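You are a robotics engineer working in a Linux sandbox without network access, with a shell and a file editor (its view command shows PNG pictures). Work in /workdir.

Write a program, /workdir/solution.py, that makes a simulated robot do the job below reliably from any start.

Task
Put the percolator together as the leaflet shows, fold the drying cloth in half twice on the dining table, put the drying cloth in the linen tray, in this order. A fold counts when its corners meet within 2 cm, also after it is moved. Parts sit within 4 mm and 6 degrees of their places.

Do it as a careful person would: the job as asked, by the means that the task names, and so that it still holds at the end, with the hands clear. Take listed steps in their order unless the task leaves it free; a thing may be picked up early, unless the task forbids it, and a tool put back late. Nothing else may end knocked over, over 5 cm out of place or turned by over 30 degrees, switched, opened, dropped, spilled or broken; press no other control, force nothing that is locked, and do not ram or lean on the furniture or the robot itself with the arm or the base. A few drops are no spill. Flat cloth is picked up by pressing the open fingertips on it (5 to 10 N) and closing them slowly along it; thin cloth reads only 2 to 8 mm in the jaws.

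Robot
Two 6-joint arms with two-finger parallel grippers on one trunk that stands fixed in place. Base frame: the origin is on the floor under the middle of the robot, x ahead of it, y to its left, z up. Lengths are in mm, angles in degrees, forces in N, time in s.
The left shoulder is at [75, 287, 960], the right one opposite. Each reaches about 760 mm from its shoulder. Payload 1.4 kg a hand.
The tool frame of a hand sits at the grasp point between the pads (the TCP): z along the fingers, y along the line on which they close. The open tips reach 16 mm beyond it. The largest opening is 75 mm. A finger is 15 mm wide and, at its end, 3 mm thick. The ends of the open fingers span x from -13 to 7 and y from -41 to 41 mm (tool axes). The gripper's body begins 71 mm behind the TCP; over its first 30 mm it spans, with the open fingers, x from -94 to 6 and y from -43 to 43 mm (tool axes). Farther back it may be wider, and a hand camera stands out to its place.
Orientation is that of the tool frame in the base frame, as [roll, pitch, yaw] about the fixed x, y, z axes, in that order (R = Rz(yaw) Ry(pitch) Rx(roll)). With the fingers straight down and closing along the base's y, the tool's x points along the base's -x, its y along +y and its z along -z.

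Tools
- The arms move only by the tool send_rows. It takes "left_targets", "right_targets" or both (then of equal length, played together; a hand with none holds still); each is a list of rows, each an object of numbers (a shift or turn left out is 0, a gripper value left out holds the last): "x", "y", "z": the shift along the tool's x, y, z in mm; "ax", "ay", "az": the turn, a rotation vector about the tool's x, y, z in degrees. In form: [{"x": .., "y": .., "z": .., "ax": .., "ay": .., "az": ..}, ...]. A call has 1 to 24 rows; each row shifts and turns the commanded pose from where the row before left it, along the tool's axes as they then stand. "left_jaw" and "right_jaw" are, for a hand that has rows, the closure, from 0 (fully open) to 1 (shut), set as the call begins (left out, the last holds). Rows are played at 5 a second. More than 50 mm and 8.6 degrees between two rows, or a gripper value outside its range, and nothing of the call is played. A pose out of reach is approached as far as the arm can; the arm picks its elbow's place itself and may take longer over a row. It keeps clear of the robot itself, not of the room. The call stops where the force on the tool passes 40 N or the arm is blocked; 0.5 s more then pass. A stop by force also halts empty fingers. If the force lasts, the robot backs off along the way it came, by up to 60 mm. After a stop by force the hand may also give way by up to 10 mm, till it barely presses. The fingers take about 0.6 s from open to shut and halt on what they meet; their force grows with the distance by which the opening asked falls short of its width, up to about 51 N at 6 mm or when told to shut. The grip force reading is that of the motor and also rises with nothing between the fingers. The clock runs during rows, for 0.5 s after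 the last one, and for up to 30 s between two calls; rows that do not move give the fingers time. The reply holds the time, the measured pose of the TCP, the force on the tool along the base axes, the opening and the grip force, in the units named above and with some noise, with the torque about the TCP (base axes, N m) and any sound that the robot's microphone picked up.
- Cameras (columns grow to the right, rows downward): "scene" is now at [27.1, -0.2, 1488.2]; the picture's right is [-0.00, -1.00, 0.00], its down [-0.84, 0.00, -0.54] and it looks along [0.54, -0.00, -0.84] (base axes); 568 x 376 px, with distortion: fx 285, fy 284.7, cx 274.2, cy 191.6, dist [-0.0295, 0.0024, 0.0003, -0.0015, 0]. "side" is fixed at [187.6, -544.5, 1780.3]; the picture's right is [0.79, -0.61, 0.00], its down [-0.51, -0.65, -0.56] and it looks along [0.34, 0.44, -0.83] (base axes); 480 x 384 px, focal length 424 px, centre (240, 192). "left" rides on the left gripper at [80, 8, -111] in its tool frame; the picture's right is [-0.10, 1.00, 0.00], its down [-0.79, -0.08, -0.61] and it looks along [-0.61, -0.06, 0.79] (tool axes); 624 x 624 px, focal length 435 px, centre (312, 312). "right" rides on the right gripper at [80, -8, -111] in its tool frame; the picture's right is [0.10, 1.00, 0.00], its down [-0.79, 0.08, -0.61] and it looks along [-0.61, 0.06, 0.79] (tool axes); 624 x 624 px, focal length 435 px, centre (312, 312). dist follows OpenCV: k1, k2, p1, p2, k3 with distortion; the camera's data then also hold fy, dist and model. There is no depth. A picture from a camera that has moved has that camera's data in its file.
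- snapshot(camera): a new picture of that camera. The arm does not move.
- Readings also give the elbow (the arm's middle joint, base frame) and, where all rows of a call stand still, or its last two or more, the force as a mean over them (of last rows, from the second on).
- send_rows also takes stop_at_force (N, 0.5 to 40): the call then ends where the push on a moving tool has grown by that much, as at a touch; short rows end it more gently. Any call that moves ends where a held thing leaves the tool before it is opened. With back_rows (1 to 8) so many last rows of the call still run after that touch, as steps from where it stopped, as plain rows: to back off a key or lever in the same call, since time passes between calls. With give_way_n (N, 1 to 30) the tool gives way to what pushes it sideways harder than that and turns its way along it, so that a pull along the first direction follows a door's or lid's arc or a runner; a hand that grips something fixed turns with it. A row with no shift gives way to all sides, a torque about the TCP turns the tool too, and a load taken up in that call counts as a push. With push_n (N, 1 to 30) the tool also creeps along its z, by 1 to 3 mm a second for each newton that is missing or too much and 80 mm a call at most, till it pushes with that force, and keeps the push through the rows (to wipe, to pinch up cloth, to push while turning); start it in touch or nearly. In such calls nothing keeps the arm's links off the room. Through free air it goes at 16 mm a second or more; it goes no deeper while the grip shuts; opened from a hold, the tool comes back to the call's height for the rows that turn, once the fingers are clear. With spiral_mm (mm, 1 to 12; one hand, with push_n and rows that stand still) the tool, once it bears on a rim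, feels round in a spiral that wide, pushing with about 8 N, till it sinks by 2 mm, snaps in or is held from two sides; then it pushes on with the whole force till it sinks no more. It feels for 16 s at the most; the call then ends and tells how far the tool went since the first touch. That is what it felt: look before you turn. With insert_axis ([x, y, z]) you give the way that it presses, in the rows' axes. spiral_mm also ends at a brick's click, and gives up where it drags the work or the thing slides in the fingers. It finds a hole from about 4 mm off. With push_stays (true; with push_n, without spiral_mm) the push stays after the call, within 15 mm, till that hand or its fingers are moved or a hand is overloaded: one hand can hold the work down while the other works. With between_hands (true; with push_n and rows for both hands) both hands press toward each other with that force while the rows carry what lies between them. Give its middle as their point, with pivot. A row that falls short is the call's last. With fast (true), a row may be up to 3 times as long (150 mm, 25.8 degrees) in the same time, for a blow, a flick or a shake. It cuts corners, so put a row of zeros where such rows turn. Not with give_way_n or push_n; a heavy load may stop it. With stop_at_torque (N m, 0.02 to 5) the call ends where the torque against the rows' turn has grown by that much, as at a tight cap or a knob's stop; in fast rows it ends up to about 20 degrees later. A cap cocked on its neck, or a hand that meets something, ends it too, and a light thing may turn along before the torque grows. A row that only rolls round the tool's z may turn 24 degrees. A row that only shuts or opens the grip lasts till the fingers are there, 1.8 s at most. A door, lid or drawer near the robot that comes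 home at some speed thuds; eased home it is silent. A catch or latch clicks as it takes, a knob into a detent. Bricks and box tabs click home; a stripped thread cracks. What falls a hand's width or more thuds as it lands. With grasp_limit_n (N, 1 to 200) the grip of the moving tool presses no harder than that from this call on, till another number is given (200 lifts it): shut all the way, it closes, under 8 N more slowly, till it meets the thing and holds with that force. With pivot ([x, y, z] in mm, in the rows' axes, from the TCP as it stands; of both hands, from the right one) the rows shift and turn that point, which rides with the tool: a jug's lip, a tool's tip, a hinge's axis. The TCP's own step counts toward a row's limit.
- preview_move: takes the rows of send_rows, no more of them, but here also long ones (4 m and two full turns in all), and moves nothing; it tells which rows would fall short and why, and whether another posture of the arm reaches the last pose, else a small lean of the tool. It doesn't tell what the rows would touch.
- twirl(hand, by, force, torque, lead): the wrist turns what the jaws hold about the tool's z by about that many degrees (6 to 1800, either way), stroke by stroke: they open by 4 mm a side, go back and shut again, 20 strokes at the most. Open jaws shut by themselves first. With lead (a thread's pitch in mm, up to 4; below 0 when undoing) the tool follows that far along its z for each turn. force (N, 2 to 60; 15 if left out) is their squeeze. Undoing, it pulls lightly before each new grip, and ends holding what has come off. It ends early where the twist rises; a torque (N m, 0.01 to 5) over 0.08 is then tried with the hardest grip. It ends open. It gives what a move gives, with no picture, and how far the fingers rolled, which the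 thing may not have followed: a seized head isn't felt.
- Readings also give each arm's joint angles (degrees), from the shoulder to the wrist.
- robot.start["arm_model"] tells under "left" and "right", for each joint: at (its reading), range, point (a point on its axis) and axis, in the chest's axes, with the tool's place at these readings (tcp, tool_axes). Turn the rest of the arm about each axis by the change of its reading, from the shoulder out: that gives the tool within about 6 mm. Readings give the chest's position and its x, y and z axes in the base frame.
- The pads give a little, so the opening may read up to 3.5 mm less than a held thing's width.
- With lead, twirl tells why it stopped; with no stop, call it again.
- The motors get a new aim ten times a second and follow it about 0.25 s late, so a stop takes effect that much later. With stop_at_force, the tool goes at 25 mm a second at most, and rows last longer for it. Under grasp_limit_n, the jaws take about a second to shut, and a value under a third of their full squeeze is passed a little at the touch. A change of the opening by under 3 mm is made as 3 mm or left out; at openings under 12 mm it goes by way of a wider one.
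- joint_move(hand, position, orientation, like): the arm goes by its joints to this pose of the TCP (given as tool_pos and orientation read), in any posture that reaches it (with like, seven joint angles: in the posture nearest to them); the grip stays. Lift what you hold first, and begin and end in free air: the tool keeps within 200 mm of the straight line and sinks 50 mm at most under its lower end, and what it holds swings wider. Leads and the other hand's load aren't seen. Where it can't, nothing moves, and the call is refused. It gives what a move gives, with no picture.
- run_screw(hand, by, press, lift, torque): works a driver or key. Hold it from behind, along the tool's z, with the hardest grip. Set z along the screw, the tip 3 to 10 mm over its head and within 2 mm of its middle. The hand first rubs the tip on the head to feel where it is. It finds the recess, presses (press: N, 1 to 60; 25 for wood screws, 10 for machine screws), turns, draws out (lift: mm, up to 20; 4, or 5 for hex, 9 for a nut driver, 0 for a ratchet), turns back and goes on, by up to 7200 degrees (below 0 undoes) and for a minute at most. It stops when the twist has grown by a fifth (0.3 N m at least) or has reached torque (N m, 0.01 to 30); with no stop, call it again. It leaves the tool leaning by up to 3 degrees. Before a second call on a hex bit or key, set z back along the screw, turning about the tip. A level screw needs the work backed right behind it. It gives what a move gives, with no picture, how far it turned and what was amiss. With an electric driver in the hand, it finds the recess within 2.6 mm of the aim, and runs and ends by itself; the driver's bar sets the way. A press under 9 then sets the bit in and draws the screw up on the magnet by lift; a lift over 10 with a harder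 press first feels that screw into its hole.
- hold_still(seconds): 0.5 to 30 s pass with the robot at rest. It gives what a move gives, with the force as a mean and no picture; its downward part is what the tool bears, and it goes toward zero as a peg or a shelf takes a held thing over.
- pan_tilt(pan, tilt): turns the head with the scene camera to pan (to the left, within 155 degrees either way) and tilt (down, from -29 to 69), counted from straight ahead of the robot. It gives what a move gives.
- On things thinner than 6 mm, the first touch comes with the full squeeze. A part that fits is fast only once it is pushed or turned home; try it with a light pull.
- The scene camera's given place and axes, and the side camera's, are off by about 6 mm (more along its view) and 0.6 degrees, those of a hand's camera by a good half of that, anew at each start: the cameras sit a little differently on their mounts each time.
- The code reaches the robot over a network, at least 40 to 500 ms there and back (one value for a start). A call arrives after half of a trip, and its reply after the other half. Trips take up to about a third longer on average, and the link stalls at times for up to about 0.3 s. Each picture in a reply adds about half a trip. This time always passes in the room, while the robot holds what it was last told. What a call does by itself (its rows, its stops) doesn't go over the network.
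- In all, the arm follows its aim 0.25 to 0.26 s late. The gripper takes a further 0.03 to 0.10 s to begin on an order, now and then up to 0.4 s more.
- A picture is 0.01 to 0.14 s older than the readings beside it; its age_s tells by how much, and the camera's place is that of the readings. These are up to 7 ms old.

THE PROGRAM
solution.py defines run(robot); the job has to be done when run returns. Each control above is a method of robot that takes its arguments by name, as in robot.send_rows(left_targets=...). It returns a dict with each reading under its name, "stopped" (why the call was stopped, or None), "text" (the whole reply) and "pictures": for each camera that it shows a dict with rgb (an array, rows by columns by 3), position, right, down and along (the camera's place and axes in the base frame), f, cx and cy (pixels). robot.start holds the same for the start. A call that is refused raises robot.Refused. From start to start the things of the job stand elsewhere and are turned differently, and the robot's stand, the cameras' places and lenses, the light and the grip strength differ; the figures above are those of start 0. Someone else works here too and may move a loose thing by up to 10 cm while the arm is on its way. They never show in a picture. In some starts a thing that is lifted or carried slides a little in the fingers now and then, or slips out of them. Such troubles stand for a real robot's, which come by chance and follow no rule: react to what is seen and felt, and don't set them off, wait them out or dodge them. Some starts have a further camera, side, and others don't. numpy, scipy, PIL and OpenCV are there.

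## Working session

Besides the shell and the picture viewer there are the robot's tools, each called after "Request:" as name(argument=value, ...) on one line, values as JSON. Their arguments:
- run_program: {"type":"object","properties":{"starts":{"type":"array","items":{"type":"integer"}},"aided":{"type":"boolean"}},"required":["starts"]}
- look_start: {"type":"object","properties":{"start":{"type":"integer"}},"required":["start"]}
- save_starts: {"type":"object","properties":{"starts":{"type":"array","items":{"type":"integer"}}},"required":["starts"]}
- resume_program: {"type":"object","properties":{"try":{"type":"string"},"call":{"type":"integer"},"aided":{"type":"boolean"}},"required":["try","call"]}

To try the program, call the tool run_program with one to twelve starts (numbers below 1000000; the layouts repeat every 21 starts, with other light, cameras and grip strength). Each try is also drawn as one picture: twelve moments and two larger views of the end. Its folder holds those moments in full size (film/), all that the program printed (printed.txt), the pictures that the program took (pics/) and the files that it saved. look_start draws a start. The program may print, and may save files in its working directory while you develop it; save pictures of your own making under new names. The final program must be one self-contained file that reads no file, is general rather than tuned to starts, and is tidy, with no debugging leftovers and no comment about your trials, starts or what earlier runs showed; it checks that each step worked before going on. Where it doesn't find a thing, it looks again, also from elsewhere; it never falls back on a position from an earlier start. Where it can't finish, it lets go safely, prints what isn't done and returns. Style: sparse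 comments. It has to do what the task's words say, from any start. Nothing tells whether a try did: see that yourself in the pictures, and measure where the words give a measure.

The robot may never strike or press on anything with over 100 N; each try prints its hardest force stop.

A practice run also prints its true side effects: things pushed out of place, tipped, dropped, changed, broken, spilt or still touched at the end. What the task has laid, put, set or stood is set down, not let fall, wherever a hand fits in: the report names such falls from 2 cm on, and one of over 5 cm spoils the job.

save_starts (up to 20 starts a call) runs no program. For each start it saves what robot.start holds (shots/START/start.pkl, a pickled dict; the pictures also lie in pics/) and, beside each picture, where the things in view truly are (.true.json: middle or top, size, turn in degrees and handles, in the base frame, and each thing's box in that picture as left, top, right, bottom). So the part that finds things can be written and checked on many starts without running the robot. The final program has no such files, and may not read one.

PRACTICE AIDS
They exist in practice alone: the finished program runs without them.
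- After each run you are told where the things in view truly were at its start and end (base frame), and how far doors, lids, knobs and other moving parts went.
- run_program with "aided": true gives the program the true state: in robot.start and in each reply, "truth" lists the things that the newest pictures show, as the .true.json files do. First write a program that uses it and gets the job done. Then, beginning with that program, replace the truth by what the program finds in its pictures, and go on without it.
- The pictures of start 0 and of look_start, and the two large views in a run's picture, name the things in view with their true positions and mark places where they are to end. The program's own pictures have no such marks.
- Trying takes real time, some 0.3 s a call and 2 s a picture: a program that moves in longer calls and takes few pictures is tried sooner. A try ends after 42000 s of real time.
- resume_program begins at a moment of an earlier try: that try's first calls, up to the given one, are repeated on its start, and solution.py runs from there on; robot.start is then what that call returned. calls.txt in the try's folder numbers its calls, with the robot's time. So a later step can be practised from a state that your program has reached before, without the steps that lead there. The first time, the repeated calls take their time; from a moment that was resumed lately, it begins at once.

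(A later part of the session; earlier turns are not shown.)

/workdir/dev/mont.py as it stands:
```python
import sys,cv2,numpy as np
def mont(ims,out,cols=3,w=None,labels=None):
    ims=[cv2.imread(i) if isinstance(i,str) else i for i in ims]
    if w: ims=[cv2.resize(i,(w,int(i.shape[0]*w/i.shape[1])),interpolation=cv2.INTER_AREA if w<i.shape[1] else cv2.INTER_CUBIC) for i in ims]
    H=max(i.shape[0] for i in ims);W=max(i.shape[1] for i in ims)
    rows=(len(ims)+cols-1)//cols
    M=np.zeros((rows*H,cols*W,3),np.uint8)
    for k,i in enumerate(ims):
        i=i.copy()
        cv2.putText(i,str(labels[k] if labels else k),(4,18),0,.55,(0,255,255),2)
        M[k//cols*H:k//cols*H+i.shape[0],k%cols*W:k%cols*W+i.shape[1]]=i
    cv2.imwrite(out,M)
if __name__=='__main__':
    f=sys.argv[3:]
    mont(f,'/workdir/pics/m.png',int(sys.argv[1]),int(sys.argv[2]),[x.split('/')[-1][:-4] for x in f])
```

```bash
cd /workdir && cat dev/src/f_assemble.py dev/src/y_run.py
```

```text
# Per part: the height of the fingertips on it and its width there; the heights of its foot over the table where it
# meets what takes it and where it is seated; what takes it, and its play there.
Step = namedtuple("Step", "grip width entry seat taker play")
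STEPS = {
    "stem": Step(106.0, 9.6, 115.0, 4.0, "pot", 1.7),
    "spring": Step(6.0, 17.2, 135.0, 55.0, "stem", 0.7),
    "cup": Step(27.0, 58.0, 135.0, 75.0, "stem", 0.35),
    "plate": Step(5.5, 22.0, 135.0, 115.0, "stem", 0.35),
    "lid": Step(35.0, 29.0, 115.0, 108.0, "pot", 1.2),
    "knob": Step(10.5, 29.7, 153.6, 145.4, "lid", 0.5),
}
PITCHES = np.arange(0.0, 61.0, 5.0)
SWINGS = np.arange(-100.0, 101.0, 10.0)


def grip_place(name, foot, R):
    return foot + (STEPS[name].grip + 0.35 * jaw_gap(name) * np.abs(R[..., 2:, 1])) * UP - 15 * R[..., 2]


def jaw_gap(name):
    return min(STEPS[name].width + 20, 75)


def held_pitch(part):
    return np.abs(PITCHES - np.arccos(-part.frame[2, 2]) / DEG).argmin()


class Assembler(Finder):
    """Stacks the parts in the pot with the right hand."""

    def stances(self, name, foot, lifts, width, wanted, skip, lean=0.0):
        """For every pitch: the cost and the tool axes of the best stance to hold a part on a plumb line over foot."""
        arm, yaws = self.right, heading(foot - self.right.base) + SWINGS
        R = rot(level(yaws) * lean * DEG) @ facing(yaws, PITCHES[:, None])
        q, miss = arm.solve(grip_place(name, foot + np.reshape(lifts, (-1, 1, 1, 1)) * UP, R), R)
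        gap = self.room.clearance(arm, q, width, skip, load=False, table=20).min(0)
        cramped = np.maximum(6 - np.minimum(q - arm.limits[0], arm.limits[1] - q).min((0, -1)) / DEG, 0)
        cost = (40 * np.square(np.maximum(1 - gap / wanted, 0)) + 100 * (gap < 2) + 200 * (miss.max(0) > 0.5)
                + 1.5 * cramped + 0.2 * np.maximum(45 - q[..., 2].min(0) / DEG, 0) + 0.05 * np.abs(SWINGS) + 0.4 * abs(lean))
        self.gaps = gap[np.arange(len(PITCHES)), cost.argmin(1)]  #D
        return cost.min(1), R[np.arange(len(PITCHES)), cost.argmin(1)]

    def pick_stances(self, part, foot, leans=(0,)):
        skip = self.stack() + [part] if foot[2] > TABLE + 20 else [part]
        costs, axes = (np.array(column) for column in zip(*(
            self.stances(part.name, foot, (0, 15, 40), jaw_gap(part.name), 14, skip, lean) for lean in leans)))
        return costs.min(0), axes[costs.argmin(0), np.arange(len(PITCHES))]

    def fit_stances(self, part):
        _, width, entry, seat, _, _ = STEPS[part.name]
        lifts = (seat + 12 * (part.name == "spring"), entry, max(entry, 135) + 22)
        return self.stances(part.name, self.parts["pot"].at(), lifts, width + 5, 6, [part] + [p for p in self.stack() if p.seated])

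    def plan(self, part):
        """Tool axes for taking the part and for putting it, and the spot for a change of grip where one is needed."""
        pick_cost, pick_R = self.pick_stances(part, part.at(), (0, -12, 12, -24, 24) if part.name == "spring" else (0,))
        fit_cost, fit_R = self.fit_stances(part)
        fit_cost = fit_cost + 0.25 * np.abs(PITCHES - 10)
        k = (pick_cost + fit_cost).argmin()
        best = pick_cost[k] + fit_cost[k] - 20, pick_R[k], fit_R[k], None
        LOG("plan", PITCHES[k], pick_cost[k], fit_cost[k])  #D
        if pick_cost[k] + fit_cost[k] > (pick_cost + 0.1 * PITCHES).min() + fit_cost.min() + 20:
            for spot in self.free_spots(part):
                spot_cost, spot_R = self.pick_stances(part, spot)
                costs = pick_cost + spot_cost + 0.1 * PITCHES + (spot_cost + fit_cost).min()
                k = costs.argmin()
                if costs[k] < best[0]:
                    best = costs[k], pick_R[k], spot_R[k], spot
                    LOG("plan staged", PITCHES[k], pick_cost[k], spot_cost[k], costs[k], spot)  #D
        if best[0] > 190:
            raise Trouble(f"the {part.name} is out of reach")
        return best[1:]

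    def free_spots(self, part, count=8):
        """Bare spots of the table, between the places where things have stood."""
        spots = np.array([a + t * (b - a) for a, b in itertools.permutations(self.first_places, 2) for t in (0, 0.2, 0.4)])
        cloth = np.vstack([self.scene.cloth()[::5], [0, 0, 0]])
        room = np.minimum(self.room.distance(spots + 15 * UP, [part]), norm(spots[:, None] - cloth).min(1) + 30)
        merit = np.minimum(room - part.shape.radius, 70) - 0.3 * np.abs(norm((spots - self.right.base)[:, :2]) - 430).clip(70)
        merit[room < part.shape.radius + 25] = -np.inf
        for _ in range(count):
            if merit.max() > -np.inf:
                spot = spots[merit.argmax()]
                merit[norm(spots - spot) < 35] = -np.inf
                yield spot

    def sight(self, part):
        """Look at a part that is about to be taken, which must still be where it was."""
        before = part.at()
        self.belief.loosen([part.name], [1.5, 1.5, 0, 0, 0])
        match = self.scan(self.view("right"), part).get(part.name)
        if match is not None and match < MATCH:
            part.sure = False
        if not part.sure or norm(part.at() - before) > 15:
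            raise Trouble(f"the {part.name} is not where it was")

    def pick(self, part, R):
        arm, name = self.right, part.name
        self.jaws(arm, jaw_gap(name))
        self.travel(arm, grip_place(name, part.at() + 42 * UP, R), R)
        for lift in (16, 0):
            self.sight(part)
            self.glide(arm, grip_place(name, part.at() + lift * UP, R), R, 12)
        self.sight(part)
        self.settle(arm, grip_place(name, part.at(), R), R)
        LOG("miss", (arm.pose()[0] - grip_place(name, part.at(), R)) @ rot(UP * heading(R[:, 1]) * DEG - UP * np.pi / 2))  #D
        self.jaws(arm, 0, rest=8, grasp_limit_n=25)
        LOG("width", arm.width, self.reply["right_grip_force"])  #D
        if not -4.5 < arm.width - STEPS[name].width < 2:
            part.sure = False
            raise Trouble(f"the jaws missed the {name}")
        part.attach(arm)
        arm.load = part
        self.nudge(arm, 30 * UP, step=12)
        self.check(part, first=True)

    def check(self, part, first=False):
        """Measure how the part sits in the hand; tells whether the pot is where it was."""
        arm, belief = self.right, self.belief
        if arm.width < STEPS[part.name].width - 6:
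            raise Trouble(f"the {part.name} slipped out")
        view, saved = self.view("right"), belief.save()
        tilts = np.array([0.7, 1] if part.name in ("spring", "knob") else [1.5, 3]) * DEG
        for slid, spread in enumerate(([1 if first else 0.5, 0.7, 0.8, *tilts], [1.5, 1, 5, *(3 * tilts)])):
            belief.reset(part.name, part.hold, spread)
            match, hold = track(view, [part], self.covers(view))[part.name], belief[part.name].copy()
            belief.restore(saved)
            belief.reset(part.name, hold, np.zeros(5))
            if match is None or match > 0.6:
                break
        if (first or slid) and (match or 0) > MATCH:
            if slid: LOG("SLID", part.hold, hold)  #D
            part.hold = hold
        matches = self.follow_stack(view)
        SHOW(self, view, self.stack() + [part], dict(matches, **{part.name: match}))  #D
        LOG("   off", *self.offset(part), "tilt", part.pose()[1][:2, 2] / DEG, "F", arm.force[2], "hand", hold[:3], hold[3:] / DEG)  #D
        return (matches["pot"] or 0) > MATCH

    def follow_stack(self, view):
        """Fit the pot and the parts in it, which may have shifted within their play."""
        for spread in (0.3, 4.0):
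            self.belief.loosen(["pot"], [spread, spread, 0, 0, 0])
            for part in (part for part in self.stack() if part.seated):
                step, shift = STEPS[part.name], 0.7 * self.belief[part.name][:2]
                part.put(np.r_[shift, step.seat - (STEPS[step.taker].seat if step.taker in STEPS else 0)], step.play, part.carrier)
            matches = self.follow(view, self.stack())
            if matches["pot"] is None or matches["pot"] > MATCH:
                break
        return matches

    def goal(self, part, height):
        """Where on the axis of what takes this part its foot would be at this height over the table."""
        p, R = self.parts[STEPS[part.name].taker].pose()
        return p + R[:, 2] * (TABLE + height - p[2])

    def offset(self, part):
        foot = part.at()
        return (foot - self.goal(part, foot[2] - TABLE))[:2], foot[2] - TABLE

    def steer(self, part, place, hop=True, **options):
        """Bring the held part's foot to a place, upright. A hop leaves the joints' friction alike each time."""
        (foot, R), (tool, tool_R) = part.pose(), self.right.pose()
        turn = np.cross(R[:, 2], UP)
        turn *= hop and norm(turn) > 0.8 * DEG
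        via = [7 * UP + 3 * tool_R[:, 1], 3 * UP, 1 * UP] if hop else []
        return self.nudge(self.right, place + rot(turn) @ (tool - foot) - tool, turn, 12, via, rest=2, **options)

    def insert(self, part, bias):
        """Line the part up just over its seat's mouth and lower it; tells whether it went in."""
        entry, arm = STEPS[part.name].entry, self.right
        for k in range(6):
            self.steer(part, self.goal(part, entry + 2.5 + 3 * (k == 0)) + bias)
            self.check(part)
            offset, height = self.offset(part)
            if norm(offset - bias[:2]) < (0.4 if part.name == "knob" else 0.7) and height < entry + 6:
                break
        self.nudge(arm, (entry - 7 - height) * UP, step=2.5, rest=2)
        self.check(part)
        return self.offset(part)[1] < entry - 3.5

    def lower(self, part, seat):
        """Lower the held part till it bears; gives the height that it has reached."""
        height, stalls = self.offset(part)[1], 0
        while height > seat + 0.3 and stalls < 2:
            target = max(seat - 2.5, height - 25)
            centred = part.name in ("stem", "cup", "lid") and seat > 0 and height < 118 and not stalls
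            place = self.parts["pot"].at() if centred else part.at()
            self.steer(part, np.r_[place[:2], TABLE + target], hop=False, stop_at_force=12)
            self.check(part)
            height, before = self.offset(part)[1], height
            stalls += before - height < 1 or height < seat + 1.5
        return height

    def centre(self, cup):
        """By its tube, the cup draws the stem to the middle of the pot."""
        self.lower(cup, STEPS["cup"].seat + 11)
        for _ in range(4):
            shift = (self.parts["pot"].at() - cup.at()) * [1, 1, 0]
            if norm(shift) > 1.2:
                self.nudge(self.right, shift, rest=2)
                self.check(cup)

    def let_go(self, part, rise):
        self.jaws(self.right, min(STEPS[part.name].width + 7, 75), rest=5)
        self.right.load = None
        part.put(part.at() * [1, 1, 0] + TABLE * UP, 1.5)
        self.nudge(self.right, rise * UP, step=15)

    def set_down(self, part, spot, R):
        arm = self.right
        self.travel(arm, grip_place(part.name, spot + 25 * UP, R), R)
        self.check(part)
        self.steer(part, spot + 12 * UP)
        self.lower(part, 0.0)
        self.let_go(part, 42)

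    def fit(self, part, R):
        arm, entry, seat = self.right, STEPS[part.name].entry, STEPS[part.name].seat
        for attempt in range(3):
            height = entry + 22 if part.name == "stem" else max(entry, 135) + 22
            self.travel(arm, grip_place(part.name, self.parts["pot"].at(height - 6 * attempt), R), R)
            if self.check(part):
                break
            LOG("POT LOST")  #D
            self.locate(self.parts["pot"])
            cost, R = (column[held_pitch(part)] for column in self.fit_stances(part))
            if cost > 60 or attempt == 2:
                raise Trouble("the pot is not where it was")
        ahead, aside = np.cross(R[:, 1], UP), R[:, 1]
        for x, y in ((0, 0), (0, 0), (1, 0), (-1, 0), (0, 1), (0, -1), (2, 0), (-2, 0), (1, 1), (-1, -1), (1, -1), (-1, 1), (3, 0), (-3, 0)):
            LOG("try", x, y)  #D
            if self.insert(part, (0.7 if part.name == "knob" else 1.3) * (x * ahead + y * aside)):
                if part.name == "cup":
                    self.centre(part)
                if self.lower(part, seat + 13 * (part.name == "spring")) < seat + (18 if part.name == "spring" else 3):
                    self.let_go(part, max(entry - seat + 25, 40))
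                    return self.confirm(part)
            self.nudge(arm, (entry + 3 - self.offset(part)[1] + np.clip(arm.p[2] - arm.aim[0][2], 0, 20)) * UP, step=12)
            self.check(part)
        raise Trouble(f"the {part.name} does not go in")

    def confirm(self, part, fallen=False):
        """Look whether a part that was let go is on its seat."""
        part.put(np.zeros(3), 1, self.parts[STEPS[part.name].taker])
        for swing in (None, 30, -30):
            view = self.view("right") if swing is None else self.lookout(self.right, part.at(), swing, 130)
            matches = self.follow_stack(view)
            SHOW(self, view, self.stack(), matches)  #D
            if (matches[part.name] or 0) > MATCH or not (fallen or self.in_plain_sight(view, part)):
                return
        part.put(part.at() * [1, 1, 0] + TABLE * UP, 20)
        part.known = part.sure = False
        raise Trouble(f"the {part.name} has not stayed in its place")

    def mount(self, part):
        """Take a part to its seat, or to a spot where it can be taken better."""
        for thing in (self.parts["pot"], part):
            if not thing.sure:
                self.locate(thing)
        pick_R, put_R, spot = self.plan(part)
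        self.pick(part, pick_R)
        if spot is None:
            self.fit(part, put_R)
        else:
            self.set_down(part, spot, put_R)

    def recover(self, part):
        """After a mishap: rise clear, and end with an empty hand."""
        arm = self.right
        arm.doubt()
        slipped = arm.load and arm.width < STEPS[part.name].width - 6
        if slipped:
            arm.load, part.sure = None, False
            part.put(part.at() * [1, 1, 0] + TABLE * UP, 20)
        elif not arm.load:
            self.jaws(arm, max(arm.width, jaw_gap(part.name)))
        self.nudge(arm, np.clip(TABLE + 180 - arm.pose()[0][2], 10, 110) * UP, step=15)
        if slipped:
            self.jaws(arm, 75)
            if norm(part.at() - self.parts["pot"].at()) < 15:
                with contextlib.suppress(Trouble):
                    self.confirm(part, fallen=True)
        if arm.load:
            self.locate(self.parts["pot"])
            k = held_pitch(part)
            choices = [(cost[k], R[k], spot) for spot in self.free_spots(part, 4) for cost, R in [self.pick_stances(part, spot)]]
            if choices:
                _, R, spot = min(choices, key=lambda choice: choice[0])
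                self.set_down(part, spot, R)

    def assemble(self):
        for part in (self.parts[name] for name in STEPS):
            for _ in range(7):
                if not part.seated:
                    KEEP(self, part.name)  #D
                    try:
                        self.mount(part)
                    except Trouble as trouble:
                        LOG("TROUBLE", trouble)  #D
                        self.recover(part)
            if not part.seated:
                raise Trouble(f"the {part.name} is not in its place")
            LOG("SEATED", part.name, part.at() - self.parts["pot"].at(), TRUE(part.name, "pot"))  #D


class Job(Folder):
    """The whole job, step by step."""

    def build(self):
        self.survey()
        if PAR("fake", 0): self.parts["lid"].put([0, 0, 108], 1, self.parts["pot"]); self.parts["knob"].put([0, 0, 37.4], 1, self.parts["lid"]); return  #D
        self.assemble()
        KEEP(self, "assembled")  #D

    def withdraw(self):
        """Set down what the hands hold and take them clear."""
        if self.right.load:
            self.recover(self.right.load)
        self.release_cloth()
        for arm in self.arms.values():
            self.park(arm)


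def run(robot):
    NOTE(robot.start); _LOG[2] = 0; NEXTPAR(robot)  #D
    job = Job(robot)
    steps = [(job.build, "put the percolator together"), (job.fold, "fold the cloth twice"), (job.stow, "put the cloth in the tray")]
    try:
        while steps:
            steps[0][0]()
            steps.pop(0)
        print("Done.")
    except (Trouble, robot.Refused) as trouble:
        LOG("GAVE UP", trouble)  #D
        print(f"Stopped: {trouble}. Not done: {'; '.join(words for _, words in steps)}.")
    try:
        job.withdraw()
    except (Trouble, robot.Refused) as trouble:
        print(f"The hands could not be parked: {trouble}.")
```

```bash
cd /workdir && cat dev/src/g_fold.py
```

```text
class Folder(Assembler):
    """Folds the cloth with both hands and lays it in the tray."""

    def reach(self, goals, step=22.0, **options):
        """Fingertips to their places, straight and in step; a hand leans where it must."""
        ends = {arm: arm.reading_for(*arm.stance(*goal)) for arm, goal in goals.items()}
        count, paths = max(len(between(arm.aim, end, step)) for arm, end in ends.items()), {}
        for arm, end in ends.items():
            p, R = map(np.array, zip(*between(arm.aim, end, step, count=count)))
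            poses = [arm.aim, *zip(*arm.stance(p + 16 * R[..., 2], R, arm.chain))]
            paths[arm] = [pose for a, b in zip(poses, poses[1:]) for pose in between(a, b, 45, 8.3)]
        return self.play(paths, **options)

    def press(self, arms, drop, force):
        """Lower the fingertips by drop and press them down, without tilting the hands."""
        paths = {}
        for arm in arms:
            (shift, turn), touch = arm.lead(-force * UP), (arm.aim[0] - drop * UP, arm.aim[1])
            paths[arm] = between(arm.aim, touch, 7) + between(touch, (touch[0] + shift, turn @ touch[1]), 20, count=3)
        self.play(paths, rest=2)

    def squeeze(self, arms, width, rest, **options):
        closures = {arm.side + "_jaw": float(1 - width / 75) for arm in arms}
        return self.play({arm: [] for arm in arms}, rest, **closures, **options)

    def outlooks(self):
        """Pictures of the whole table, from more and more places."""
        for arm in self.arms.values():
            self.park(arm)
        yield self.view("scene")
        if "side" in self.robot.start["pictures"]:
            yield self.view("side")
        for pan, tilt in ((25, 55), (-10, 50), (5, 60)):
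            self.take(self.robot.pan_tilt(pan=pan, tilt=tilt))
            self.belief.loosen(["scene"], [1, 1, 1] + [0.2 * DEG] * 3)
            yield self.view("scene")

    def find_cloth(self):
        tray_seen = cloth_seen = False
        for view in self.outlooks():
            tray_seen = tray_seen or self.find_furniture(view)
            points = view.cloth()
            points = points[(np.abs(points - [450, 50, TABLE]) < [320, 480, 10]).all(1)]
            if len(points) > 1500 and not cloth_seen:
                points = points[norm(points - np.median(points, 0)) < 290]
                middle, size, yaw = cv2.minAreaRect(np.float32(points[:, :2]))
                self.cloth.put(middle, (yaw + 90 * (size[0] > size[1]) + 90) % 180 - 90, 8)
                match = self.cloth.fit(view, self.covers(view))
                cloth_seen = (np.abs(np.sort(size) - 2 * Cloth.HALF) < 45).all()
                LOG("cloth", len(points), middle, size, match, self.belief["cloth"])  #D
            if tray_seen and cloth_seen:
                return
        raise Trouble("the tray was not found" if cloth_seen else "the cloth was not found lying flat")

    def sight_cloth(self, arm):
        """Look at the cloth, which must still be where it was."""
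        view = self.view(arm.side)
        match = self.cloth.fit(view, self.covers(view))
        strays = self.cloth.strays(view, self.room.standing())
        LOG("  cloth", arm.side, match, strays, self.belief["cloth"][:2], self.belief["cloth"][2] / DEG)  #D
        SHOW(self, view, [self.cloth], {"cloth": match})  #D
        if match < 0.4 or strays > 0.02:
            raise Trouble("the cloth is not where it was")
        return view

    def pinch_stance(self, arm):
        """How far from the middle this hand pinches the cloth, and its tool axes there."""
        p, R = self.cloth.pose()
        spans, swings, leans = grid(np.arange(156, 105, -8), np.arange(-10, 11, 5), np.arange(-15, 16, 5)).reshape(-1, 3).T
        axes = facing(heading(R[:, 1]) + swings, leans)
        tips = p - arm.mirror * spans[:, None] * R[:, 1]
        q, miss = arm.solve(tips - 16 * axes[..., 2] + np.reshape([0, 20, 45], (3, 1, 1)) * UP, axes)
        gap = self.room.clearance(arm, q, 62, table=50).min(0)
        cost = 200 * (miss.max(0) > 0.5) + 5 * np.maximum(12 - gap, 0) + 0.3 * (156 - spans) + 3.2 * np.abs(swings) + 0.5 * np.abs(leans)
        if arm.side == "left" and PAR("lean", 0): cost += 9 * np.abs(leans - PAR("lean", 0))  #D
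        k = cost.argmin()
        LOG("pinch", arm.side, spans[k], swings[k], leans[k], gap[k], cost[k])  #D
        return spans[k], axes[k]

    def require_hold(self, *arms, least=1.2):
        if not all(least < arm.width < 2.7 * least for arm in arms):
            raise Trouble("the fingers do not hold the cloth")

    def pinch(self):
        """Both hands take up the cloth by its middle line."""
        hands, cloth, stances = (self.left, self.right), self.cloth, {}

        def goals(height, ahead=2.5):
            return {arm: (cloth.at(ahead, -arm.mirror * span, height), R) for arm, (span, R) in stances.items()}

        self.squeeze(hands, 52, 2)
        self.travel(self.left, *self.left.stance(cloth.at(40, 0, 200), facing(-20, 10)))
        self.sight_cloth(self.left)
        for arm in hands:
            stances[arm] = self.pinch_stance(arm)
            self.travel(arm, *arm.stance(*goals(130)[arm]))
            self.sight_cloth(arm)
        self.reach(goals(18), 15, rest=2)
        for arm in hands:
            self.sight_cloth(arm)
        for arm in hands:
            self.settle(arm, *arm.stance(*goals(18)[arm]))
        self.press(hands, 18, 11)
        LOG("pressed", *[((arm.tip() - cloth.at(0, -arm.mirror * stances[arm][0], 0)) @ cloth.pose()[1], arm.force[2], "tilt", round(arm.pose()[1][2, 1] / DEG, 1)) for arm in hands])  #D
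        for left, right in ((46, 36), (36, 21), (21, 21)):
            self.play({arm: [] for arm in hands}, 2, left_jaw=1 - left / 75, right_jaw=1 - right / 75)
        self.squeeze(hands, 0, 6, grasp_limit_n=40)
        LOG("pinched", *[(arm.tip() - goals(0)[arm][0], arm.width) for arm in hands])  #D
        self.lean = np.arcsin(self.left.pose()[1][:, 2] @ cloth.pose()[1][:, 1]) / DEG
        flanks = [length for arm in hands for length in cloth.flanks(self.view(arm.side), arm.tip(), np.arange(4, 66))]
        CORNERS(self, "pinched", False); LOG("flanks", np.array(flanks), self.lean)  #D
        if PAR("redo", 0): _PAR["redo"] -= 1; flanks = [0]  #D
        if min(flanks) < 109 or max(flanks) > 126 or not all(1.2 < arm.width < 3.3 for arm in hands):
            self.smooth(goals)
            raise Trouble("the cloth has not risen in one ridge")

    def smooth(self, goals):
        """Undo the pinches, and draw one half of the cloth outward till it lies flat again."""
        hands, side = (self.left, self.right), -1 if self.cloth.at(0, 0, 0)[0] > 400 else 1
        for width in (21, 41, 62, 75):
            self.squeeze(hands, width, 2)
        self.reach(goals(55), 15)
        self.reach(goals(55, 90 * side), left_jaw=0.8, right_jaw=0.8)
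        self.reach(goals(18, 90 * side), rest=2)
        self.press(hands, 18, 6)
        for shift, step in ((55 * side * self.cloth.pose()[1][:, 0], 8), (60 * UP, 20)):
            self.play({arm: between(arm.aim, (arm.aim[0] + shift, arm.aim[1]), step) for arm in hands})

    def fold_once(self):
        """Lift the cloth by its middle and lay it down toward the robot. The left hand keeps its hold."""
        hands = self.left, self.right
        middle, axes = self.cloth.pose()
        holds = {arm: ((arm.tip() - middle) @ axes[:, 1] - PAR("pull", 3) * arm.mirror, axes.T @ arm.pose()[1]) for arm in hands}
        crease = np.array([max(345, self.room.leaflet.foot[0] - 300), np.clip(self.parts["pot"].at()[1] + 309, middle[1] - 10, middle[1] + 45), TABLE])
        for place, R in ((middle + 35 * UP, axes), (middle + 140 * UP, axes), (crease + [170, 0, 140], EYE),
                         (crease + [100, 0, 105], EYE), (crease + 9 * UP, EYE), (crease + 6 * UP, EYE)):
            self.reach({arm: (place + span * R[:, 1], R @ tool) for arm, (span, tool) in holds.items()}, 25)
            self.require_hold(*hands)
        self.jaws(self.right, 19, rest=5)
        self.nudge(self.right, -50 * self.right.pose()[1][:, 2])
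        self.travel(self.right, np.array([250, self.right.tip()[1] - 250, 1000.0]), facing(0, 10))
        PICS(self, "strip", "left", look=False)  #D

    def turn(self):
        """The left hand lifts its end of the strip and turns it over like a page."""
        hold = self.left.tip() * [1, 1, 0] + TABLE * UP
        for shift, yaw, pitch in (([10, 0, 100], 80, 0), ([40, 0, 175], 20, 0), ([70, -20, 180], -50, 0),
                                  ([85, -40, 175], -100, 0), ([85, -40, 183], -100, 20)):
            self.reach({self.left: (hold + shift, facing(yaw, pitch + self.lean))}, 25)
            self.require_hold(self.left)

    def find_flap(self, view, half, guess, height, yaw=0.0, within=60):
        """The free corner of the layer on top, and axes: outward across the stripes, and along them to the crease."""
        xs, ys = guess[:2, None] + [-within, within + 1]
        corner, yaw, score = self.sweep(view, np.float32(view.teal()), self.cloth.flap_marks(half, height), xs, ys, yaw + np.arange(-20, 21, 10), 0.1)
        LOG("flap", corner, yaw, score)  #D
        if score < 0.55:
            raise Trouble("the cloth does not lie as it should")
        corner, axes, match = self.cloth.fit_flap(view, self.covers(view), half, corner, yaw, height)
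        SHOW(self, view, [self.cloth], {"cloth": match})  #D
        return corner, axes

    def held_corner(self):
        """Where the corner stands out of the right hand's jaws, in their plane, from the fingertips."""
        view, (_, R), tip = self.view("left"), self.right.pose(), self.right.tip()
        offsets = grid(np.arange(-20, 70, 0.5), [0], np.arange(-60, 30, 0.5))[:, 0]
        pixels = view.project(tip + offsets @ R.T)
        teal = np.uint8((sample(np.float32(view.teal()), pixels) > 0.5) & view.shows(pixels, 0))
        points = offsets[cv2.morphologyEx(teal, cv2.MORPH_OPEN, np.ones((3, 3))) > 0]
        return points[(points @ [0.7, 0, -0.7]).argmax()] if len(points) > 200 else np.zeros(3)

    def lay(self, corner, axes, held, steps):
        """Both hands carry their end of the strip over the other end; gives the right hand's last goal."""
        yaw = heading(axes[:, 1])
        for l_place, pitch, roll, r_place, tip, turn in steps:
            R = rot(axes @ [-tip, turn, 0] * DEG) @ facing(yaw - 22, 90, -90)
            goal = corner + axes @ r_place - R @ held * [1, 1, 0], R
            self.reach({self.left: (corner + axes @ l_place, rot(-roll * DEG * axes[:, 1]) @ facing(yaw - 180, pitch + self.lean)), self.right: goal}, 20)
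        return goal

    def take_corners(self, corner, axes):
        """The right hand clamps the two corners that hang from the left, and shows them to the left hand's camera."""
        left, right, R = self.left, self.right, facing(80, 63)
        hang, place = (left.tip(), left.pose()[1]), left.tip() + [0, PAR("cy", -54), -84]
        steps = [([-70, 188, 178], 25, 10, [-15, 155, 100], 15, 55), ([-85, 180, 165], 30, 10, [-22, 150, 105], 35, 0)]
        self.jaws(right, 75)
        self.travel(right, *right.stance(place - 90 * level(80) + 10 * UP, R))
        for _ in range(3):
            self.reach({right: (place, R)}, 10)
            self.settle(right, *right.stance(place, R))
            self.jaws(right, 30, rest=2)
            self.jaws(right, 0, rest=6, grasp_limit_n=40)
            change = np.array([-10, 0, 15])
            if 1.2 < right.width < 3.2:
                self.lay(corner, axes, np.zeros(3), steps)
                held = self.held_corner()
                CORNERS(self, "held", False); LOG("held", held, right.width, *[(c + self.off - right.tip()) @ right.pose()[1] for c in _T.get("cloth", {}).get("own_corners", [])[2:]])  #D
                if 12 < held[0] < 46 and -48 < held[2] < -5:
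                    return held - 0.75 * np.clip(held - [24, 0, -19], -6, 6) * [1, 0, 0]
                change = held - [27, 0, -22] if held[0] > 12 else np.array([-22, 0, 0])
                self.lay(corner, axes, np.zeros(3), steps[:1])
                self.reach({left: hang, right: (place, R)}, 20)
            self.jaws(right, 75)
            place = place + R @ change
            self.reach({right: (place - 70 * level(80), R)}, 15)
        raise Trouble("the hanging corners could not be taken")

    def fold_again(self):
        left, right = self.left, self.right
        self.turn()
        corner, axes = self.find_flap(self.view("scene"), 1, left.tip() + [5, -200, 0], 3)
        CORNERS(self, "turned", False); LOG("lying", corner, heading(axes[:, 1]), "hang", np.mean(_T["cloth"]["own_corners"][2:], 0) + self.off - left.tip() if "cloth" in _T else "")  #D
        KEEP(self, "turned")  #D
        held, yaw = self.take_corners(corner, axes), heading(axes[:, 1])
        goal = self.lay(corner + axes @ [PAR("ax", -3.5), PAR("ay", -1), 0], axes, held,
                        [([-107, 165, 135], 28, 35, [0, 122, 112], 35, 10), ([-112, 110, 100], 28, 45, [0, 66, 88], 35, 20),
                         ([-112, 65, 50], 28, 45, [0, 20, 42], 35, 22), ([-112, 45, 22], 28, 45, [0, 0, PAR("rz", 18)], 35, 22)])
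        self.require_hold(left, right)
        self.jaws(left, 20, rest=5)
        self.nudge(left, axes @ [-15, 0, 30], step=15)
        self.reach({left: (corner + axes @ [-40, 150, 150], facing(yaw - 180, 0))}, left_jaw=0.0)
        self.settle(right, *right.stance(*goal), within=1.5, tries=2)
        PICS(self, "left off", "left", look=False)  #D
        self.jaws(right, 12, rest=5)
        self.nudge(right, 3 * UP - 36 * level(yaw - 23), step=8)
        LOG("gap", self.room.clearance(right, right.q, table=50), corner - self.parts["pot"].at())  #D
        self.reach({right: (right.tip() + 20 * UP, right.pose()[1])})
        LOG("gap", self.room.clearance(right, right.q, table=50))  #D
        self.reach({right: (corner + axes @ [-40, -10, 90], facing(60, 50, -45))})
        self.flap = corner, axes

    def measure_pack(self):
        """Check the folded cloth from above; gives the length from its corners to the second crease."""
        arm, (corner, axes) = self.left, self.flap
        for _ in range(3):
            if norm(arm.tip() - corner - axes @ [-40, 150, 150]) > 15:
                self.travel(arm, *arm.stance(corner + axes @ [-40, 150, 150], facing(heading(axes[:, 1]) - 180, 0)))
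            view = self.view("left")
            points = (view.cloth(TABLE + 6) - corner) @ axes
            points = points[norm(points - [-70, 95, 0]) < 260]
            if len(points) < 2000:
                raise Trouble("the folded cloth is not where it was")
            shift = axes @ [np.percentile(points[:, 0], 99.5), np.percentile(points[:, 1], 0.5) + 5, 0]
            corner = corner + shift
            LOG("pack shift", shift)  #D
            if norm(shift) < 35:
                break
        self.flap = corner, axes = self.find_flap(view, -1, corner, 7, heading(axes[:, 0]), 12)
        across, along, _ = ((view.cloth(TABLE + 6) - corner) @ axes).T
        band = along[(np.abs(across + 35) < 30) & (np.abs(along - 100) < 160)]
        first, length = np.percentile(band, [0.2, 99.8])
        CORNERS(self, "folded", False); LOG("length", first, length, np.percentile(across[np.abs(along - 20) < 40], [0.2, 99.8]), heading(axes[:, 1]))  #D
        if first < -30 or not 165 < length < 212:
            raise Trouble("the corners of the cloth do not meet")
        return length

    def overlap(self):
        """How far the cloth reaches in between the left hand's fingers."""
        view, offsets = self.view("left"), grid([-35], np.arange(-26, 26, 0.5), np.arange(-75, 20, 0.5))[0]
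        teal = sample(np.float32(view.teal()), view.project(self.left.tip() + offsets @ self.left.pose()[1].T)) > 0.5
        return np.max(-offsets[cv2.morphologyEx(np.uint8(teal), cv2.MORPH_OPEN, np.ones((5, 5))) > 0, 2], initial=0)

    def scoop(self):
        """The right hand pins the cloth while the left slices a finger under the second crease and shuts on it."""
        left, right, length = self.left, self.right, self.measure_pack()
        corner, axes = self.flap
        edge, yaw = corner + axes @ [-PAR("b", 35), length, 0], heading(axes[:, 1]) - 180

        def lower_tip(depth, height, side=0, width=55):
            """The flattest stance that is clear of the tray, with the lower fingertip this far under the crease."""
            R = facing(yaw, np.arange(60.0, 44.0, -3.0), -90)
            tips = edge + axes @ [side, -depth, height] + width / 2 * R[..., 1] * np.sign(R[:, 2:, 1])
            k = np.argmax(np.r_[self.room.clearance(left, left.solve(tips - 16 * R[..., 2], R)[0], width, table=30)[:-1] > 4, True])
            return tips[k], R[k]

        start = [lower_tip(-12, height) for height in (8, 0)]
        self.jaws(left, 55, rest=1)
        self.travel(left, *left.stance(start[1][0] + 50 * UP, start[1][1]))
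        pin = edge + axes @ [PAR("pb", -25), -PAR("pa", 92), 24], facing(70, 45, -90)
        self.jaws(right, 0, rest=1)
        self.travel(right, *right.stance(pin[0] + 20 * UP, pin[1]))
        self.reach({right: pin, left: start[0]}, 10)
        self.settle(right, *right.stance(*pin), within=2, tries=2)
        self.press([right], 16, PAR("pin", 6))
        for extra in (0, 5, -4, 9):
            depth = PAR("d", 44) + extra
            self.reach({left: lower_tip(-12, -5)}, 4)
            for k, reached in enumerate(np.linspace(4, depth, PAR("n", 5))):
                self.reach({left: lower_tip(reached, -5, -45 * (k % 2))}, 6)
            overlap = self.overlap()
            CORNERS(self, "scooped", False); LOG("  at", overlap, (left.tip() - lower_tip(depth, 0)[0]) @ axes, left.force, (right.tip() - corner) @ axes, right.force, np.arccos(-left.pose()[1][2, 2]) / DEG)  #D
            if overlap > PAR("least", 30):
                for width in (32, 24, 16, 8, 3):
                    self.reach({left: lower_tip(depth - 4 + PAR("creep", 0.25) * (55 - width), PAR("rise", 0.55) * (55 - width) - 5, 0, width)}, 30,
                               left_jaw=1 - width / 75 if width > 3 else 1.0, grasp_limit_n=40)
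                self.jaws(left, 0, rest=4)
                PICS(self, "gripped", "left", look=False); LOG("  grip", left.width)  #D
                if 3.2 < left.width < 8.6:
                    break
            self.reach({left: lower_tip(depth - 15, 12)}, 10, left_jaw=1 - 55 / 75)
            self.reach({left: start[0]}, 10)
        self.nudge(right, axes @ [0, -20, 60], step=15)
        self.require_hold(left, least=3.2)
        self.park(right)
        self.reach({left: (left.tip() * [1, 1, 0] + (TABLE + 70) * UP, facing(yaw, 55, -90))})
        PICS(self, "lifted", "scene", look=False)  #D
        self.require_hold(left, least=3.2)

    def in_tray(self, ahead, aside, height, yaw, pitch, spin=-90):
        """A goal for the fingertips that counts from the middle of the tray, ahead along its length."""
        middle, axes = self.room.tray.pose()
        turn = (heading(axes[:, 0]) + 90) % 180 - 90
        return middle + rot(UP * turn * DEG) @ [ahead, aside, height], facing(turn + yaw, pitch, spin)

    def carry(self):
        """Draw the cloth over the rim and round into the tray, its corners trailing."""
        arm = self.left
        self.reach({arm: (self.in_tray(PAR("u2", -15), -110, 100, 0, 0)[0], facing(heading(arm.pose()[1][:, 2]), 50, -90))})
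        way = (25, -50, 85, -75, 45), (20, 0, 55, -60, 45), (-5, 38, 45, -35, 45), (-40, 54, 25, 0, 45)
        for _ in range(2):
            for goal in way:
                self.require_hold(arm, least=3.2)
                self.reach({arm: self.in_tray(*goal)})
            if not self.tray_has_moved():
                break
            LOG("TROUBLE tray moved")  #D
            self.nudge(arm, 45 * UP)
        self.put_down()

    def put_down(self):
        """The upper finger pins the cloth to the tray's floor while the lower one swings out from under it."""
        arm = self.left
        for width, pitch, height in ((0, 30, 13), (12, 15, 12), (22, 4, 10), (34, 0, 10), (46, 0, 10), (58, 0, 10)):
            self.reach({arm: self.in_tray(PAR("u", -52) - width / 2, PAR("v", 54), height, PAR("yaw", 4), pitch)}, 10, left_jaw=1 - width / 75)
            LOG("  down", (arm.tip() - self.room.tray.pose()[0]) @ self.in_tray(0, 0, 0, 0, 180, 0)[1], arm.force, arm.width)  #D
        self.nudge(arm, 70 * UP, step=12)
        self.reach({arm: self.in_tray(-50, 0, 160, 0, 0, 0)}, left_jaw=0.0)
        C = PICS(self, "RESULT", "left", look=False); LOG("in tray", (C.mean(0) + self.off - self.room.tray.pose()[0]) @ self.in_tray(0, 0, 0, 0, 180, 0)[1] if C is not None else "", _T.get("cloth", {}).get("top_z"))  #D

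    def check_stowed(self):
        for view in self.outlooks():
            if self.find_tray(view):
                middle, axes = self.room.tray.pose()
                points = (view.cloth(TABLE + 15, self.room.standing()) - middle) @ axes
                beyond = (np.abs(points[:, :2]) - Tray.HALF).max(1)
                LOG("stowed", np.sum(beyond < 0), np.sum((beyond > 0) & (beyond < 120)), np.percentile(beyond[beyond < 120], [98, 99.5]), self.follow_stack(view))  #D
                if np.sum(beyond < 0) > 300 + 20 * np.sum((beyond > 5) & (beyond < 120)):
                    return
        raise Trouble("the cloth was not seen lying in the tray")

    def release_cloth(self):
        """Bring down what the fingers hold of the cloth, open them and draw them away."""
        holding = [arm for arm in self.arms.values() if 1.2 < arm.width < 13 and not arm.load]
        if holding:
            drop = min(arm.tip()[2] - TABLE - 18 - 30 * (self.room.distance(arm.tip() * [1, 1, 0] + (TABLE + 20) * UP) < 40) for arm in holding)
            if drop > 12:
                self.play({arm: between(arm.aim, (arm.aim[0] - drop * UP, arm.aim[1]), 20) for arm in holding}, stop_at_force=15)
        for arm in self.arms.values():
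            if arm in holding:
                self.jaws(arm, 62 if arm.pose()[1][2, 2] < -0.9 else 20, rest=5)
            if arm in holding or arm.tip()[2] < TABLE + 60:
                self.nudge(arm, 20 * UP - 35 * arm.pose()[1][:, 2], step=15)
                self.nudge(arm, 40 * UP)

    def fold(self):
        for left_over in range(4, -1, -1):
            self.find_cloth()
            self.off = (self.cloth.at(0, 0, 0) - np.mean(_T["cloth"]["own_corners"], 0)) * [1, 1, 0] if "cloth" in _T else 0; C0 = np.mean(_T["cloth"]["own_corners"], 0) if "cloth" in _T else 0; KEEP(self, "flat")  #D
            try:
                self.pinch()
                self.off = (self.cloth.at(0, 0, 0) - C0) * [1, 1, 0]  #D
                self.fold_once()
                break
            except Trouble as trouble:
                LOG("TROUBLE", trouble)  #D
                if not left_over:
                    raise trouble
                self.release_cloth()
        if PAR("stop", 0) == 1: raise Trouble("stop")  #D
        self.fold_again()
        KEEP(self, "folded")  #D

    def stow(self):
        self.park(self.left)
        self.find_tray(self.view("scene"))
        self.scoop()
        KEEP(self, "scooped")  #D
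        self.carry()
        self.check_stowed()
```

```bash
cd /workdir && cat dev/x36.py dev/build.py dev/lib.py ev.sh sm.sh; ls runs | tail -30; ls runs/113_start135 | head -30; cat runs/113_start135/printed.txt
```

```text
def checkpoint(robot,cls):
    import glob,re
    for f in sorted(glob.glob('/workdir/runs/*/k*.pkl'))[::-1]:
        if int(f.split('/')[3][:3])<95: break
        try: j=AGAIN(cls,robot,f)
        except Exception: continue
        if max(norm(a.p-robot.start[a.side+'_tool_pos']) for a in j.arms.values())<0.6:
            LOG('FROM',f); NEXTPAR(robot,re.search(r'start(\d+)',f)[1]); return j,f.split('_')[-1][:-4]
    raise Exception('no checkpoint')
def run(robot):
    j,name=checkpoint(robot,Job)
    try:
        if name in STEPS: j.assemble()
        if name in STEPS or name in('assembled','flat'): j.fold()
        if name=='scooped': j.carry()
        else: j.stow()
    except Trouble as e: print('GAVE UP',e); LOG('GAVE UP',e)
import glob,sys,re
fs=sorted(glob.glob('/workdir/dev/src/[a-y]_*.py')); final='final' in sys.argv
s=''.join(open(f).read() for f in fs)+''.join(open(f).read() for f in sys.argv[1:] if f!='final')
if final: s=''.join(l for l in s.splitlines(True) if not l.rstrip().endswith('#D'))
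compile(s,'solution.py','exec'); open('/workdir/solution.py','w').write(s); print(len(s.splitlines()),'lines')
import glob,pickle,json,sys,time
for _f in sorted(glob.glob('/workdir/dev/src/[a-y]_*.py')): exec(compile(open(_f).read(),_f,'exec'))
sys.path.insert(0,'/workdir/dev')
from mont import mont
np.set_printoptions(suppress=True,precision=2,linewidth=170)
NAMES={'coffee pot':'pot','pump stem':'stem','copper spring':'spring','coffee filter cup':'cup','spreader plate':'plate','coffee pot lid':'lid','amber knob':'knob'}
def things(st):
    T={}
    for f in glob.glob(f'/workdir/shots/{st}/pics/*.true.json'):
        for t in json.load(open(f))['things']: T[NAMES.get(t['name'],t['name'])]=t
    return T
def start(st): return pickle.load(open(f'/workdir/shots/{st}/start.pkl','rb'))
def draw(view,bodies,covers,k=1):
    im=cv2.resize(view.rgb[...,::-1],None,fx=k,fy=k,interpolation=cv2.INTER_CUBIC)
    for b in bodies:
        o=Outline(view,b,covers if b.name!='fingers' else [])
        if len(o.points):
            for x in o.projected()[0]: cv2.circle(im,tuple(np.int32(((x+.5)*k-.5)*16)),10,(0,0,255),-1,shift=4)
    return im
def at(run,call,cls=None):
    """state just before a snapshot was processed, and its view"""
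    d=glob.glob(f'/workdir/runs/{run}')[0]; st,cam,pic,T=_load(f'{d}/s{call:03d}.pkl'); cls=cls or globals().get('Job') or globals().get('Folder') or Assembler; j=cls.__new__(cls); vars(j).update(st)
    for f in j.fingers.values(): f.__init__(f.arm)
    S=sorted(glob.glob(d+'/s[0-9]*.pkl')); P=[p for p in sorted(glob.glob(d+'/pics/*.png')) if '/000_' not in p][-len(S):]
    pic['rgb']=cv2.imread(P[S.index(f'{d}/s{call:03d}.pkl')])[...,::-1]; j.T=T
    return j,View(pic,cam,j.belief,j.arms.get(cam))
#!/bin/bash
# events of the given run dirs
for d in "$@"; do echo "== $d"; grep -E "TROUBLE|SLID|DOUBT|STOP|SHORT|RESYNC|GAVE|SEATED|staged|^try|${X:-zzzz}" runs/$d/log.txt | grep -v "^try 0 0" | cut -c1-${W:-130} | uniq -c | sed 's/^ *1 //' ; done
#!/bin/bash
# one line per run: cloth numbers
for d in "$@"; do echo -n "$(basename $d): "; grep -E "^flanks|^held|^gap|^  at|^  grip|GAVE|TROUBLE|SHORT|STOP|CORNERS [0-9]+ (turned|folded|lifted|RESULT)" $d/log.txt | sed -E 's/CORNERS [0-9]+ //; s/spread //; s/ O \[[^]]*\]//; s/ L \[.*//; s/ 43 .*//; s/, / /g; s/SHORT (left|right).*\(row [0-9]+: /SHORT \1 /; s/\(1 is.*short by//; s/; the commanded.*//; s/stopped in row [0-9]+//; s/(turned) [0-9]+ rel \[(\[[^]]*\]).*/\1 \2/; s/^(held \[[^]]*\] [0-9.]+).*/\1/; s/^  at ([0-9.]+).*/at \1/; s/^(gap [-0-9.]+).*/\1/; s/(lifted [0-9]+).*/\1/; s/([0-9][0-9])\.[0-9]*/\1/g; s/  */ /g; s/\[ /[/g; s/ \]/]/g' | tr '\n' '|' | cut -c1-${W:-600}; echo; done
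107_start90
108_start90
109_start90
110_start90
111_start126
111_start127
111_start128
111_start129
111_start130
111_start131
111_start133
111_start134
112_start114
112_start118
112_start128
112_start130
112_start131
112_start133
113_start135
113_start136
113_start137
113_start138
113_start139
113_start140
113_start141
113_start142
113_start143
113_start144
113_start145
113_start146
calls.txt
film
film.png
k110_cup.pkl
k132_cup.pkl
k148_cup.pkl
k164_cup.pkl
k180_cup.pkl
k196_cup.pkl
k25_stem.pkl
k62_spring.pkl
k94_cup.pkl
log.txt
pics
printed.txt
s003.pkl
s005.pkl
s007.pkl
s010.pkl
s012.pkl
s014.pkl
s015.pkl
s017.pkl
s019.pkl
s021.pkl
s023.pkl
s025.pkl
s028.pkl
s030.pkl
s032.pkl
Stopped: the cup is not in its place. Not done: put the percolator together; fold the cloth twice; put the cloth in the tray.
```

```bash
cd /workdir && for r in 113_start135 111_start128 111_start126; do echo == $r; grep -n -B14 -A12 -m1 "slipped out\|held thing" runs/$r/log.txt | cut -c1-190; done; grep -l "held thing\|slipped out" runs/*/log.txt | tr '\n' ' '
```

```text
== 113_start135
202-  v99 right cup:0.95
203-   t 164.4 r [ 657.  -266.4  800.6] [ 3.3  0.6 10.9] [ 1.9 -1.1  1.8] 74.5
204-  v101 right cup:0.95
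205-   t 166.3 r [ 655.6 -267.   793.1] [ 5.1  0.8 13.6] [-1.5  0.1  0.1] 74.5
206-   t 167.5 r [ 648.1 -267.5  780. ] [-0.2  0.   3.5] [-0.5  0.3  1.3] 74.5
207-   t 168.8 r [ 651.4 -268.3  784. ] [-2.3 -1.6 -2.3] [-4.5 -0.1 -1.1] 74.5
208-   t 170.0 r [ 653.7 -266.2  788.7] [-2.2 -1.1 -3.4] [ 0.5  0.9 -0.4] 74.5
209-miss [ 0.26  0.42 -1.21]
210-   t 173.5 r [ 653.8 -266.   792.9] [-2.  -0.9  0.8] [-0.5 -0.2 -0.1] 57.1
211-width 57.1 27.4
212-   t 175.2 r [ 651.7 -266.5  814.5] [-4.1 -1.3 -7.7] [ 0.6  0.3 -0.5] 57.1
213-  v108 right cup:0.97
214-   off [199.43 -30.13] 21.54 tilt [0.87 0.11] F -0.5 hand [ 6.58 -0.27  0.45] [ 0.19 -0.02]
215-route 7 0 0.5 [20.   19.02]
216:STOP stopped in row 5 (right hand): the held thing left the tool; the commanded pose is now the measured one
217-   t 178.9 r [ 640.6 -256.2  943.9] [0. 0. 0.] [-4.  -0.3 -0.9] 20.7
218-TROUBLE the right arm was stopped on its way: stopped in row 5 (right hand): the held thing left the tool; the commanded pose is now the measured one
219-   t 180.2 r [ 639.9 -258.4  957.8] [ 0.4 -0.9  4.5] [ 0.   0.4 -1. ] 0.0
220-KEEP cup call 110
221-route 0 0 37.5 [20. 20.]
222-   t 182.1 r [ 561.5 -264.5  939.6] [ 2.6 -2.9  4.7] [ 2.1 -0.2  0.9] 0.0
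223-  v112 right 
224-route 0 0 43.6 [20. 20.]
225-   t 185.7 r [ 590.  -323.3  938.6] [-0.  -0.1  3.6] [-2.1  0.3 -0.1] 0.0
226-    candidate cup [ 646. -264.] 0.64 0.16
227-    candidate cup [ 542. -148.] 0.55 0.18
228-  v114 right pot:0.73
== 111_start128
312-   t 235.9 r [ 234.7 -425.8  833.3] [ 2.8  0.4 -0.6] [1.5 0.  0.6] 74.8
313-  v169 right lid:0.86 cup:0.94 knob:0.84
314-   t 238.1 r [ 234.3 -425.8  810. ] [2.  0.2 2. ] [-0.9 -1.1  0.3] 74.8
315-  v171 right lid:0.84 cup:0.92 knob:0.78
316-   t 240.0 r [ 234.8 -426.8  793.9] [ 2.5 -1.   1.9] [-0.5  0.3  0.4] 74.8
317-  v173 right cup:0.92 knob:0.81
318-   t 241.8 r [ 232.1 -426.   792.1] [ 2.  -1.   1.7] [-0.2 -0.1  0.2] 74.8
319-miss [-0.18 -0.34  0.2 ]
320-   t 245.1 r [ 231.  -425.2  791.3] [ 0.9 -0.2  0.9] [0.7 0.2 1.4] 57.0
321-width 57.0 22.0
322-   t 246.7 r [ 230.  -424.7  819.9] [ 0.   0.5 -0.4] [-0.5 -0.2 -1.2] 57.0
323-  v177 right cup:0.96
324-   off [-227.3  -160.42] 28.69 tilt [ 0.34 -0.  ] F -1.2 hand [ 2.84 -0.18  0.35] [-0.28 -0.08]
325-route 0 2 3.1 [20. 20.]
326:STOP stopped in row 7 (right hand): the held thing left the tool; the commanded pose is now the measured one
327-   t 249.4 r [ 346.8 -378.9  899.3] [0. 0. 0.] [2.  0.  0.3] 43.5
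328-TROUBLE the right arm was stopped on its way: stopped in row 7 (right hand): the held thing left the tool; the commanded pose is now the measured one
329-   t 251.1 r [ 345.5 -379.2  928.9] [-1.4 -0.2 -1.1] [-1.5  0.2 -0.3] 10.2
330-KEEP cup call 179
331-route 0 0 88.9 [20. 20.]
332-   t 252.6 r [ 317.9 -371.4  934.4] [-0.2 -0.1 -0.6] [1.3 0.2 0.4] 0.0
333-    candidate cup [ 374. -292.] 0.64 0.13
334-  v181 right pot:0.85 lid:0.75
335-route 0 0 89.3 [20. 20.]
336-   t 256.1 r [ 320.9 -395.7  934.8] [-0.2  0.4 -0.2] [ 0.6 -1.   0.9] 0.0
337-    candidate cup [ 382. -308.] 0.61 0.23
338-  v183 right pot:0.58 lid:0.87 plate:0.85 knob:0.82
== 111_start126
208-   t 146.8 r [ 309.5 -328.3  836.7] [-0.3 -0.   3.2] [0.3 0.1 0. ] 74.9
209-  v114 right pot:1.00 lid:0.91 cup:0.91 plate:0.91 knob:0.94
210-   t 148.7 r [ 311.4 -329.3  809.4] [ 0.8 -0.7  2. ] [ 0.6  0.3 -0.2] 74.9
211-  v116 right pot:1.00 lid:0.95 cup:0.92 plate:0.97 knob:0.89
212-   t 150.3 r [ 311.5 -329.8  794.5] [ 0.9 -1.3  3. ] [0.  1.4 0.3] 74.9
213-  v118 right pot:1.00 lid:0.97 cup:0.91 plate:0.98 knob:0.95
214-   t 151.7 r [ 310.  -328.7  791.1] [ 0.2 -1.3  2.4] [-0.6 -0.1  0.6] 74.9
215-miss [-0.68 -0.3  -0.42]
216-   t 154.7 r [ 309.9 -328.8  790.3] [ 0.1 -1.3  1.6] [-1.3  0.5  0.7] 57.2
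217-width 57.2 23.8
218-   t 156.1 r [ 305.9 -327.7  816. ] [-4.  -0.3 -2.4] [-0.7 -0.7 -0.8] 57.2
219-  v122 right pot:1.00 cup:0.93
220-   off [-236.2   -78.84] 25.48 tilt [0.75 0.03] F -0.8 hand [ 4.77 -0.15  0.22] [-0.16 -0.  ]
221-route 4 0 3.5 [20. 20.]
222:STOP stopped in row 4 (right hand): the held thing left the tool; the commanded pose is now the measured one
223-   t 158.2 r [ 342.5 -326.   900.4] [0. 0. 0.] [ 0.  -0.3  0. ] 32.5
224-TROUBLE the right arm was stopped on its way: stopped in row 4 (right hand): the held thing left the tool; the commanded pose is now the measured one
225-   t 159.4 r [ 342.4 -325.4  929.2] [-0.4  0.5 -0.8] [-0.6  0.3 -0.6] 1.6
226-KEEP cup call 124
227-route 0 0 76.3 [20. 20.]
228-   t 160.7 r [ 315.8 -321.8  935.6] [1.6 1.8 0.5] [0.5 0.5 0.2] 0.0
229-  v126 right pot:0.97 lid:0.73 plate:0.94 knob:1.00
230-route 0 0 77.1 [20. 20.]
231-   t 163.7 r [ 321.5 -348.1  935.3] [-0.1 -0.6  0.2] [-0.8  0.1 -0.3] 0.0
232-  v128 right pot:0.88 lid:0.91 plate:0.95 knob:0.93
233-route 0 0 77.4 [20. 20.]
234-   t 168.0 r [ 325.6 -302.8  934.4] [-0.2 -1.3 -0.6] [-0.2  0.9  0.7] 0.0
runs/011_start2/log.txt runs/027_start2/log.txt runs/029_start2/log.txt runs/030_start2/log.txt runs/032_start2/log.txt runs/033_start2/log.txt runs/034_start2/log.txt runs/071_start2/log.txt runs/091_start7/log.txt runs/091_start8/log.txt runs/092_start31/log.txt runs/095_start32/log.txt runs/099_start73/log.txt runs/100_start104/log.txt runs/100_start88/log.txt runs/100_start93/log.txt runs/100_start97/log.txt runs/100_start99/log.txt runs/103_start100/log.txt runs/103_start102/log.txt runs/103_start103/log.txt runs/103_start120/log.txt runs/105_start103/log.txt runs/106_start115/log.txt runs/106_start90/log.txt runs/107_start90/log.txt runs/109_start90/log.txt runs/110_start90/log.txt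 runs/111_start126/log.txt runs/111_start128/log.txt runs/111_start129/log.txt runs/111_start131/log.txt runs/111_start134/log.txt runs/113_start135/log.txt runs/113_start137/log.txt runs/113_start139/log.txt runs/113_start146/log.txt 
```

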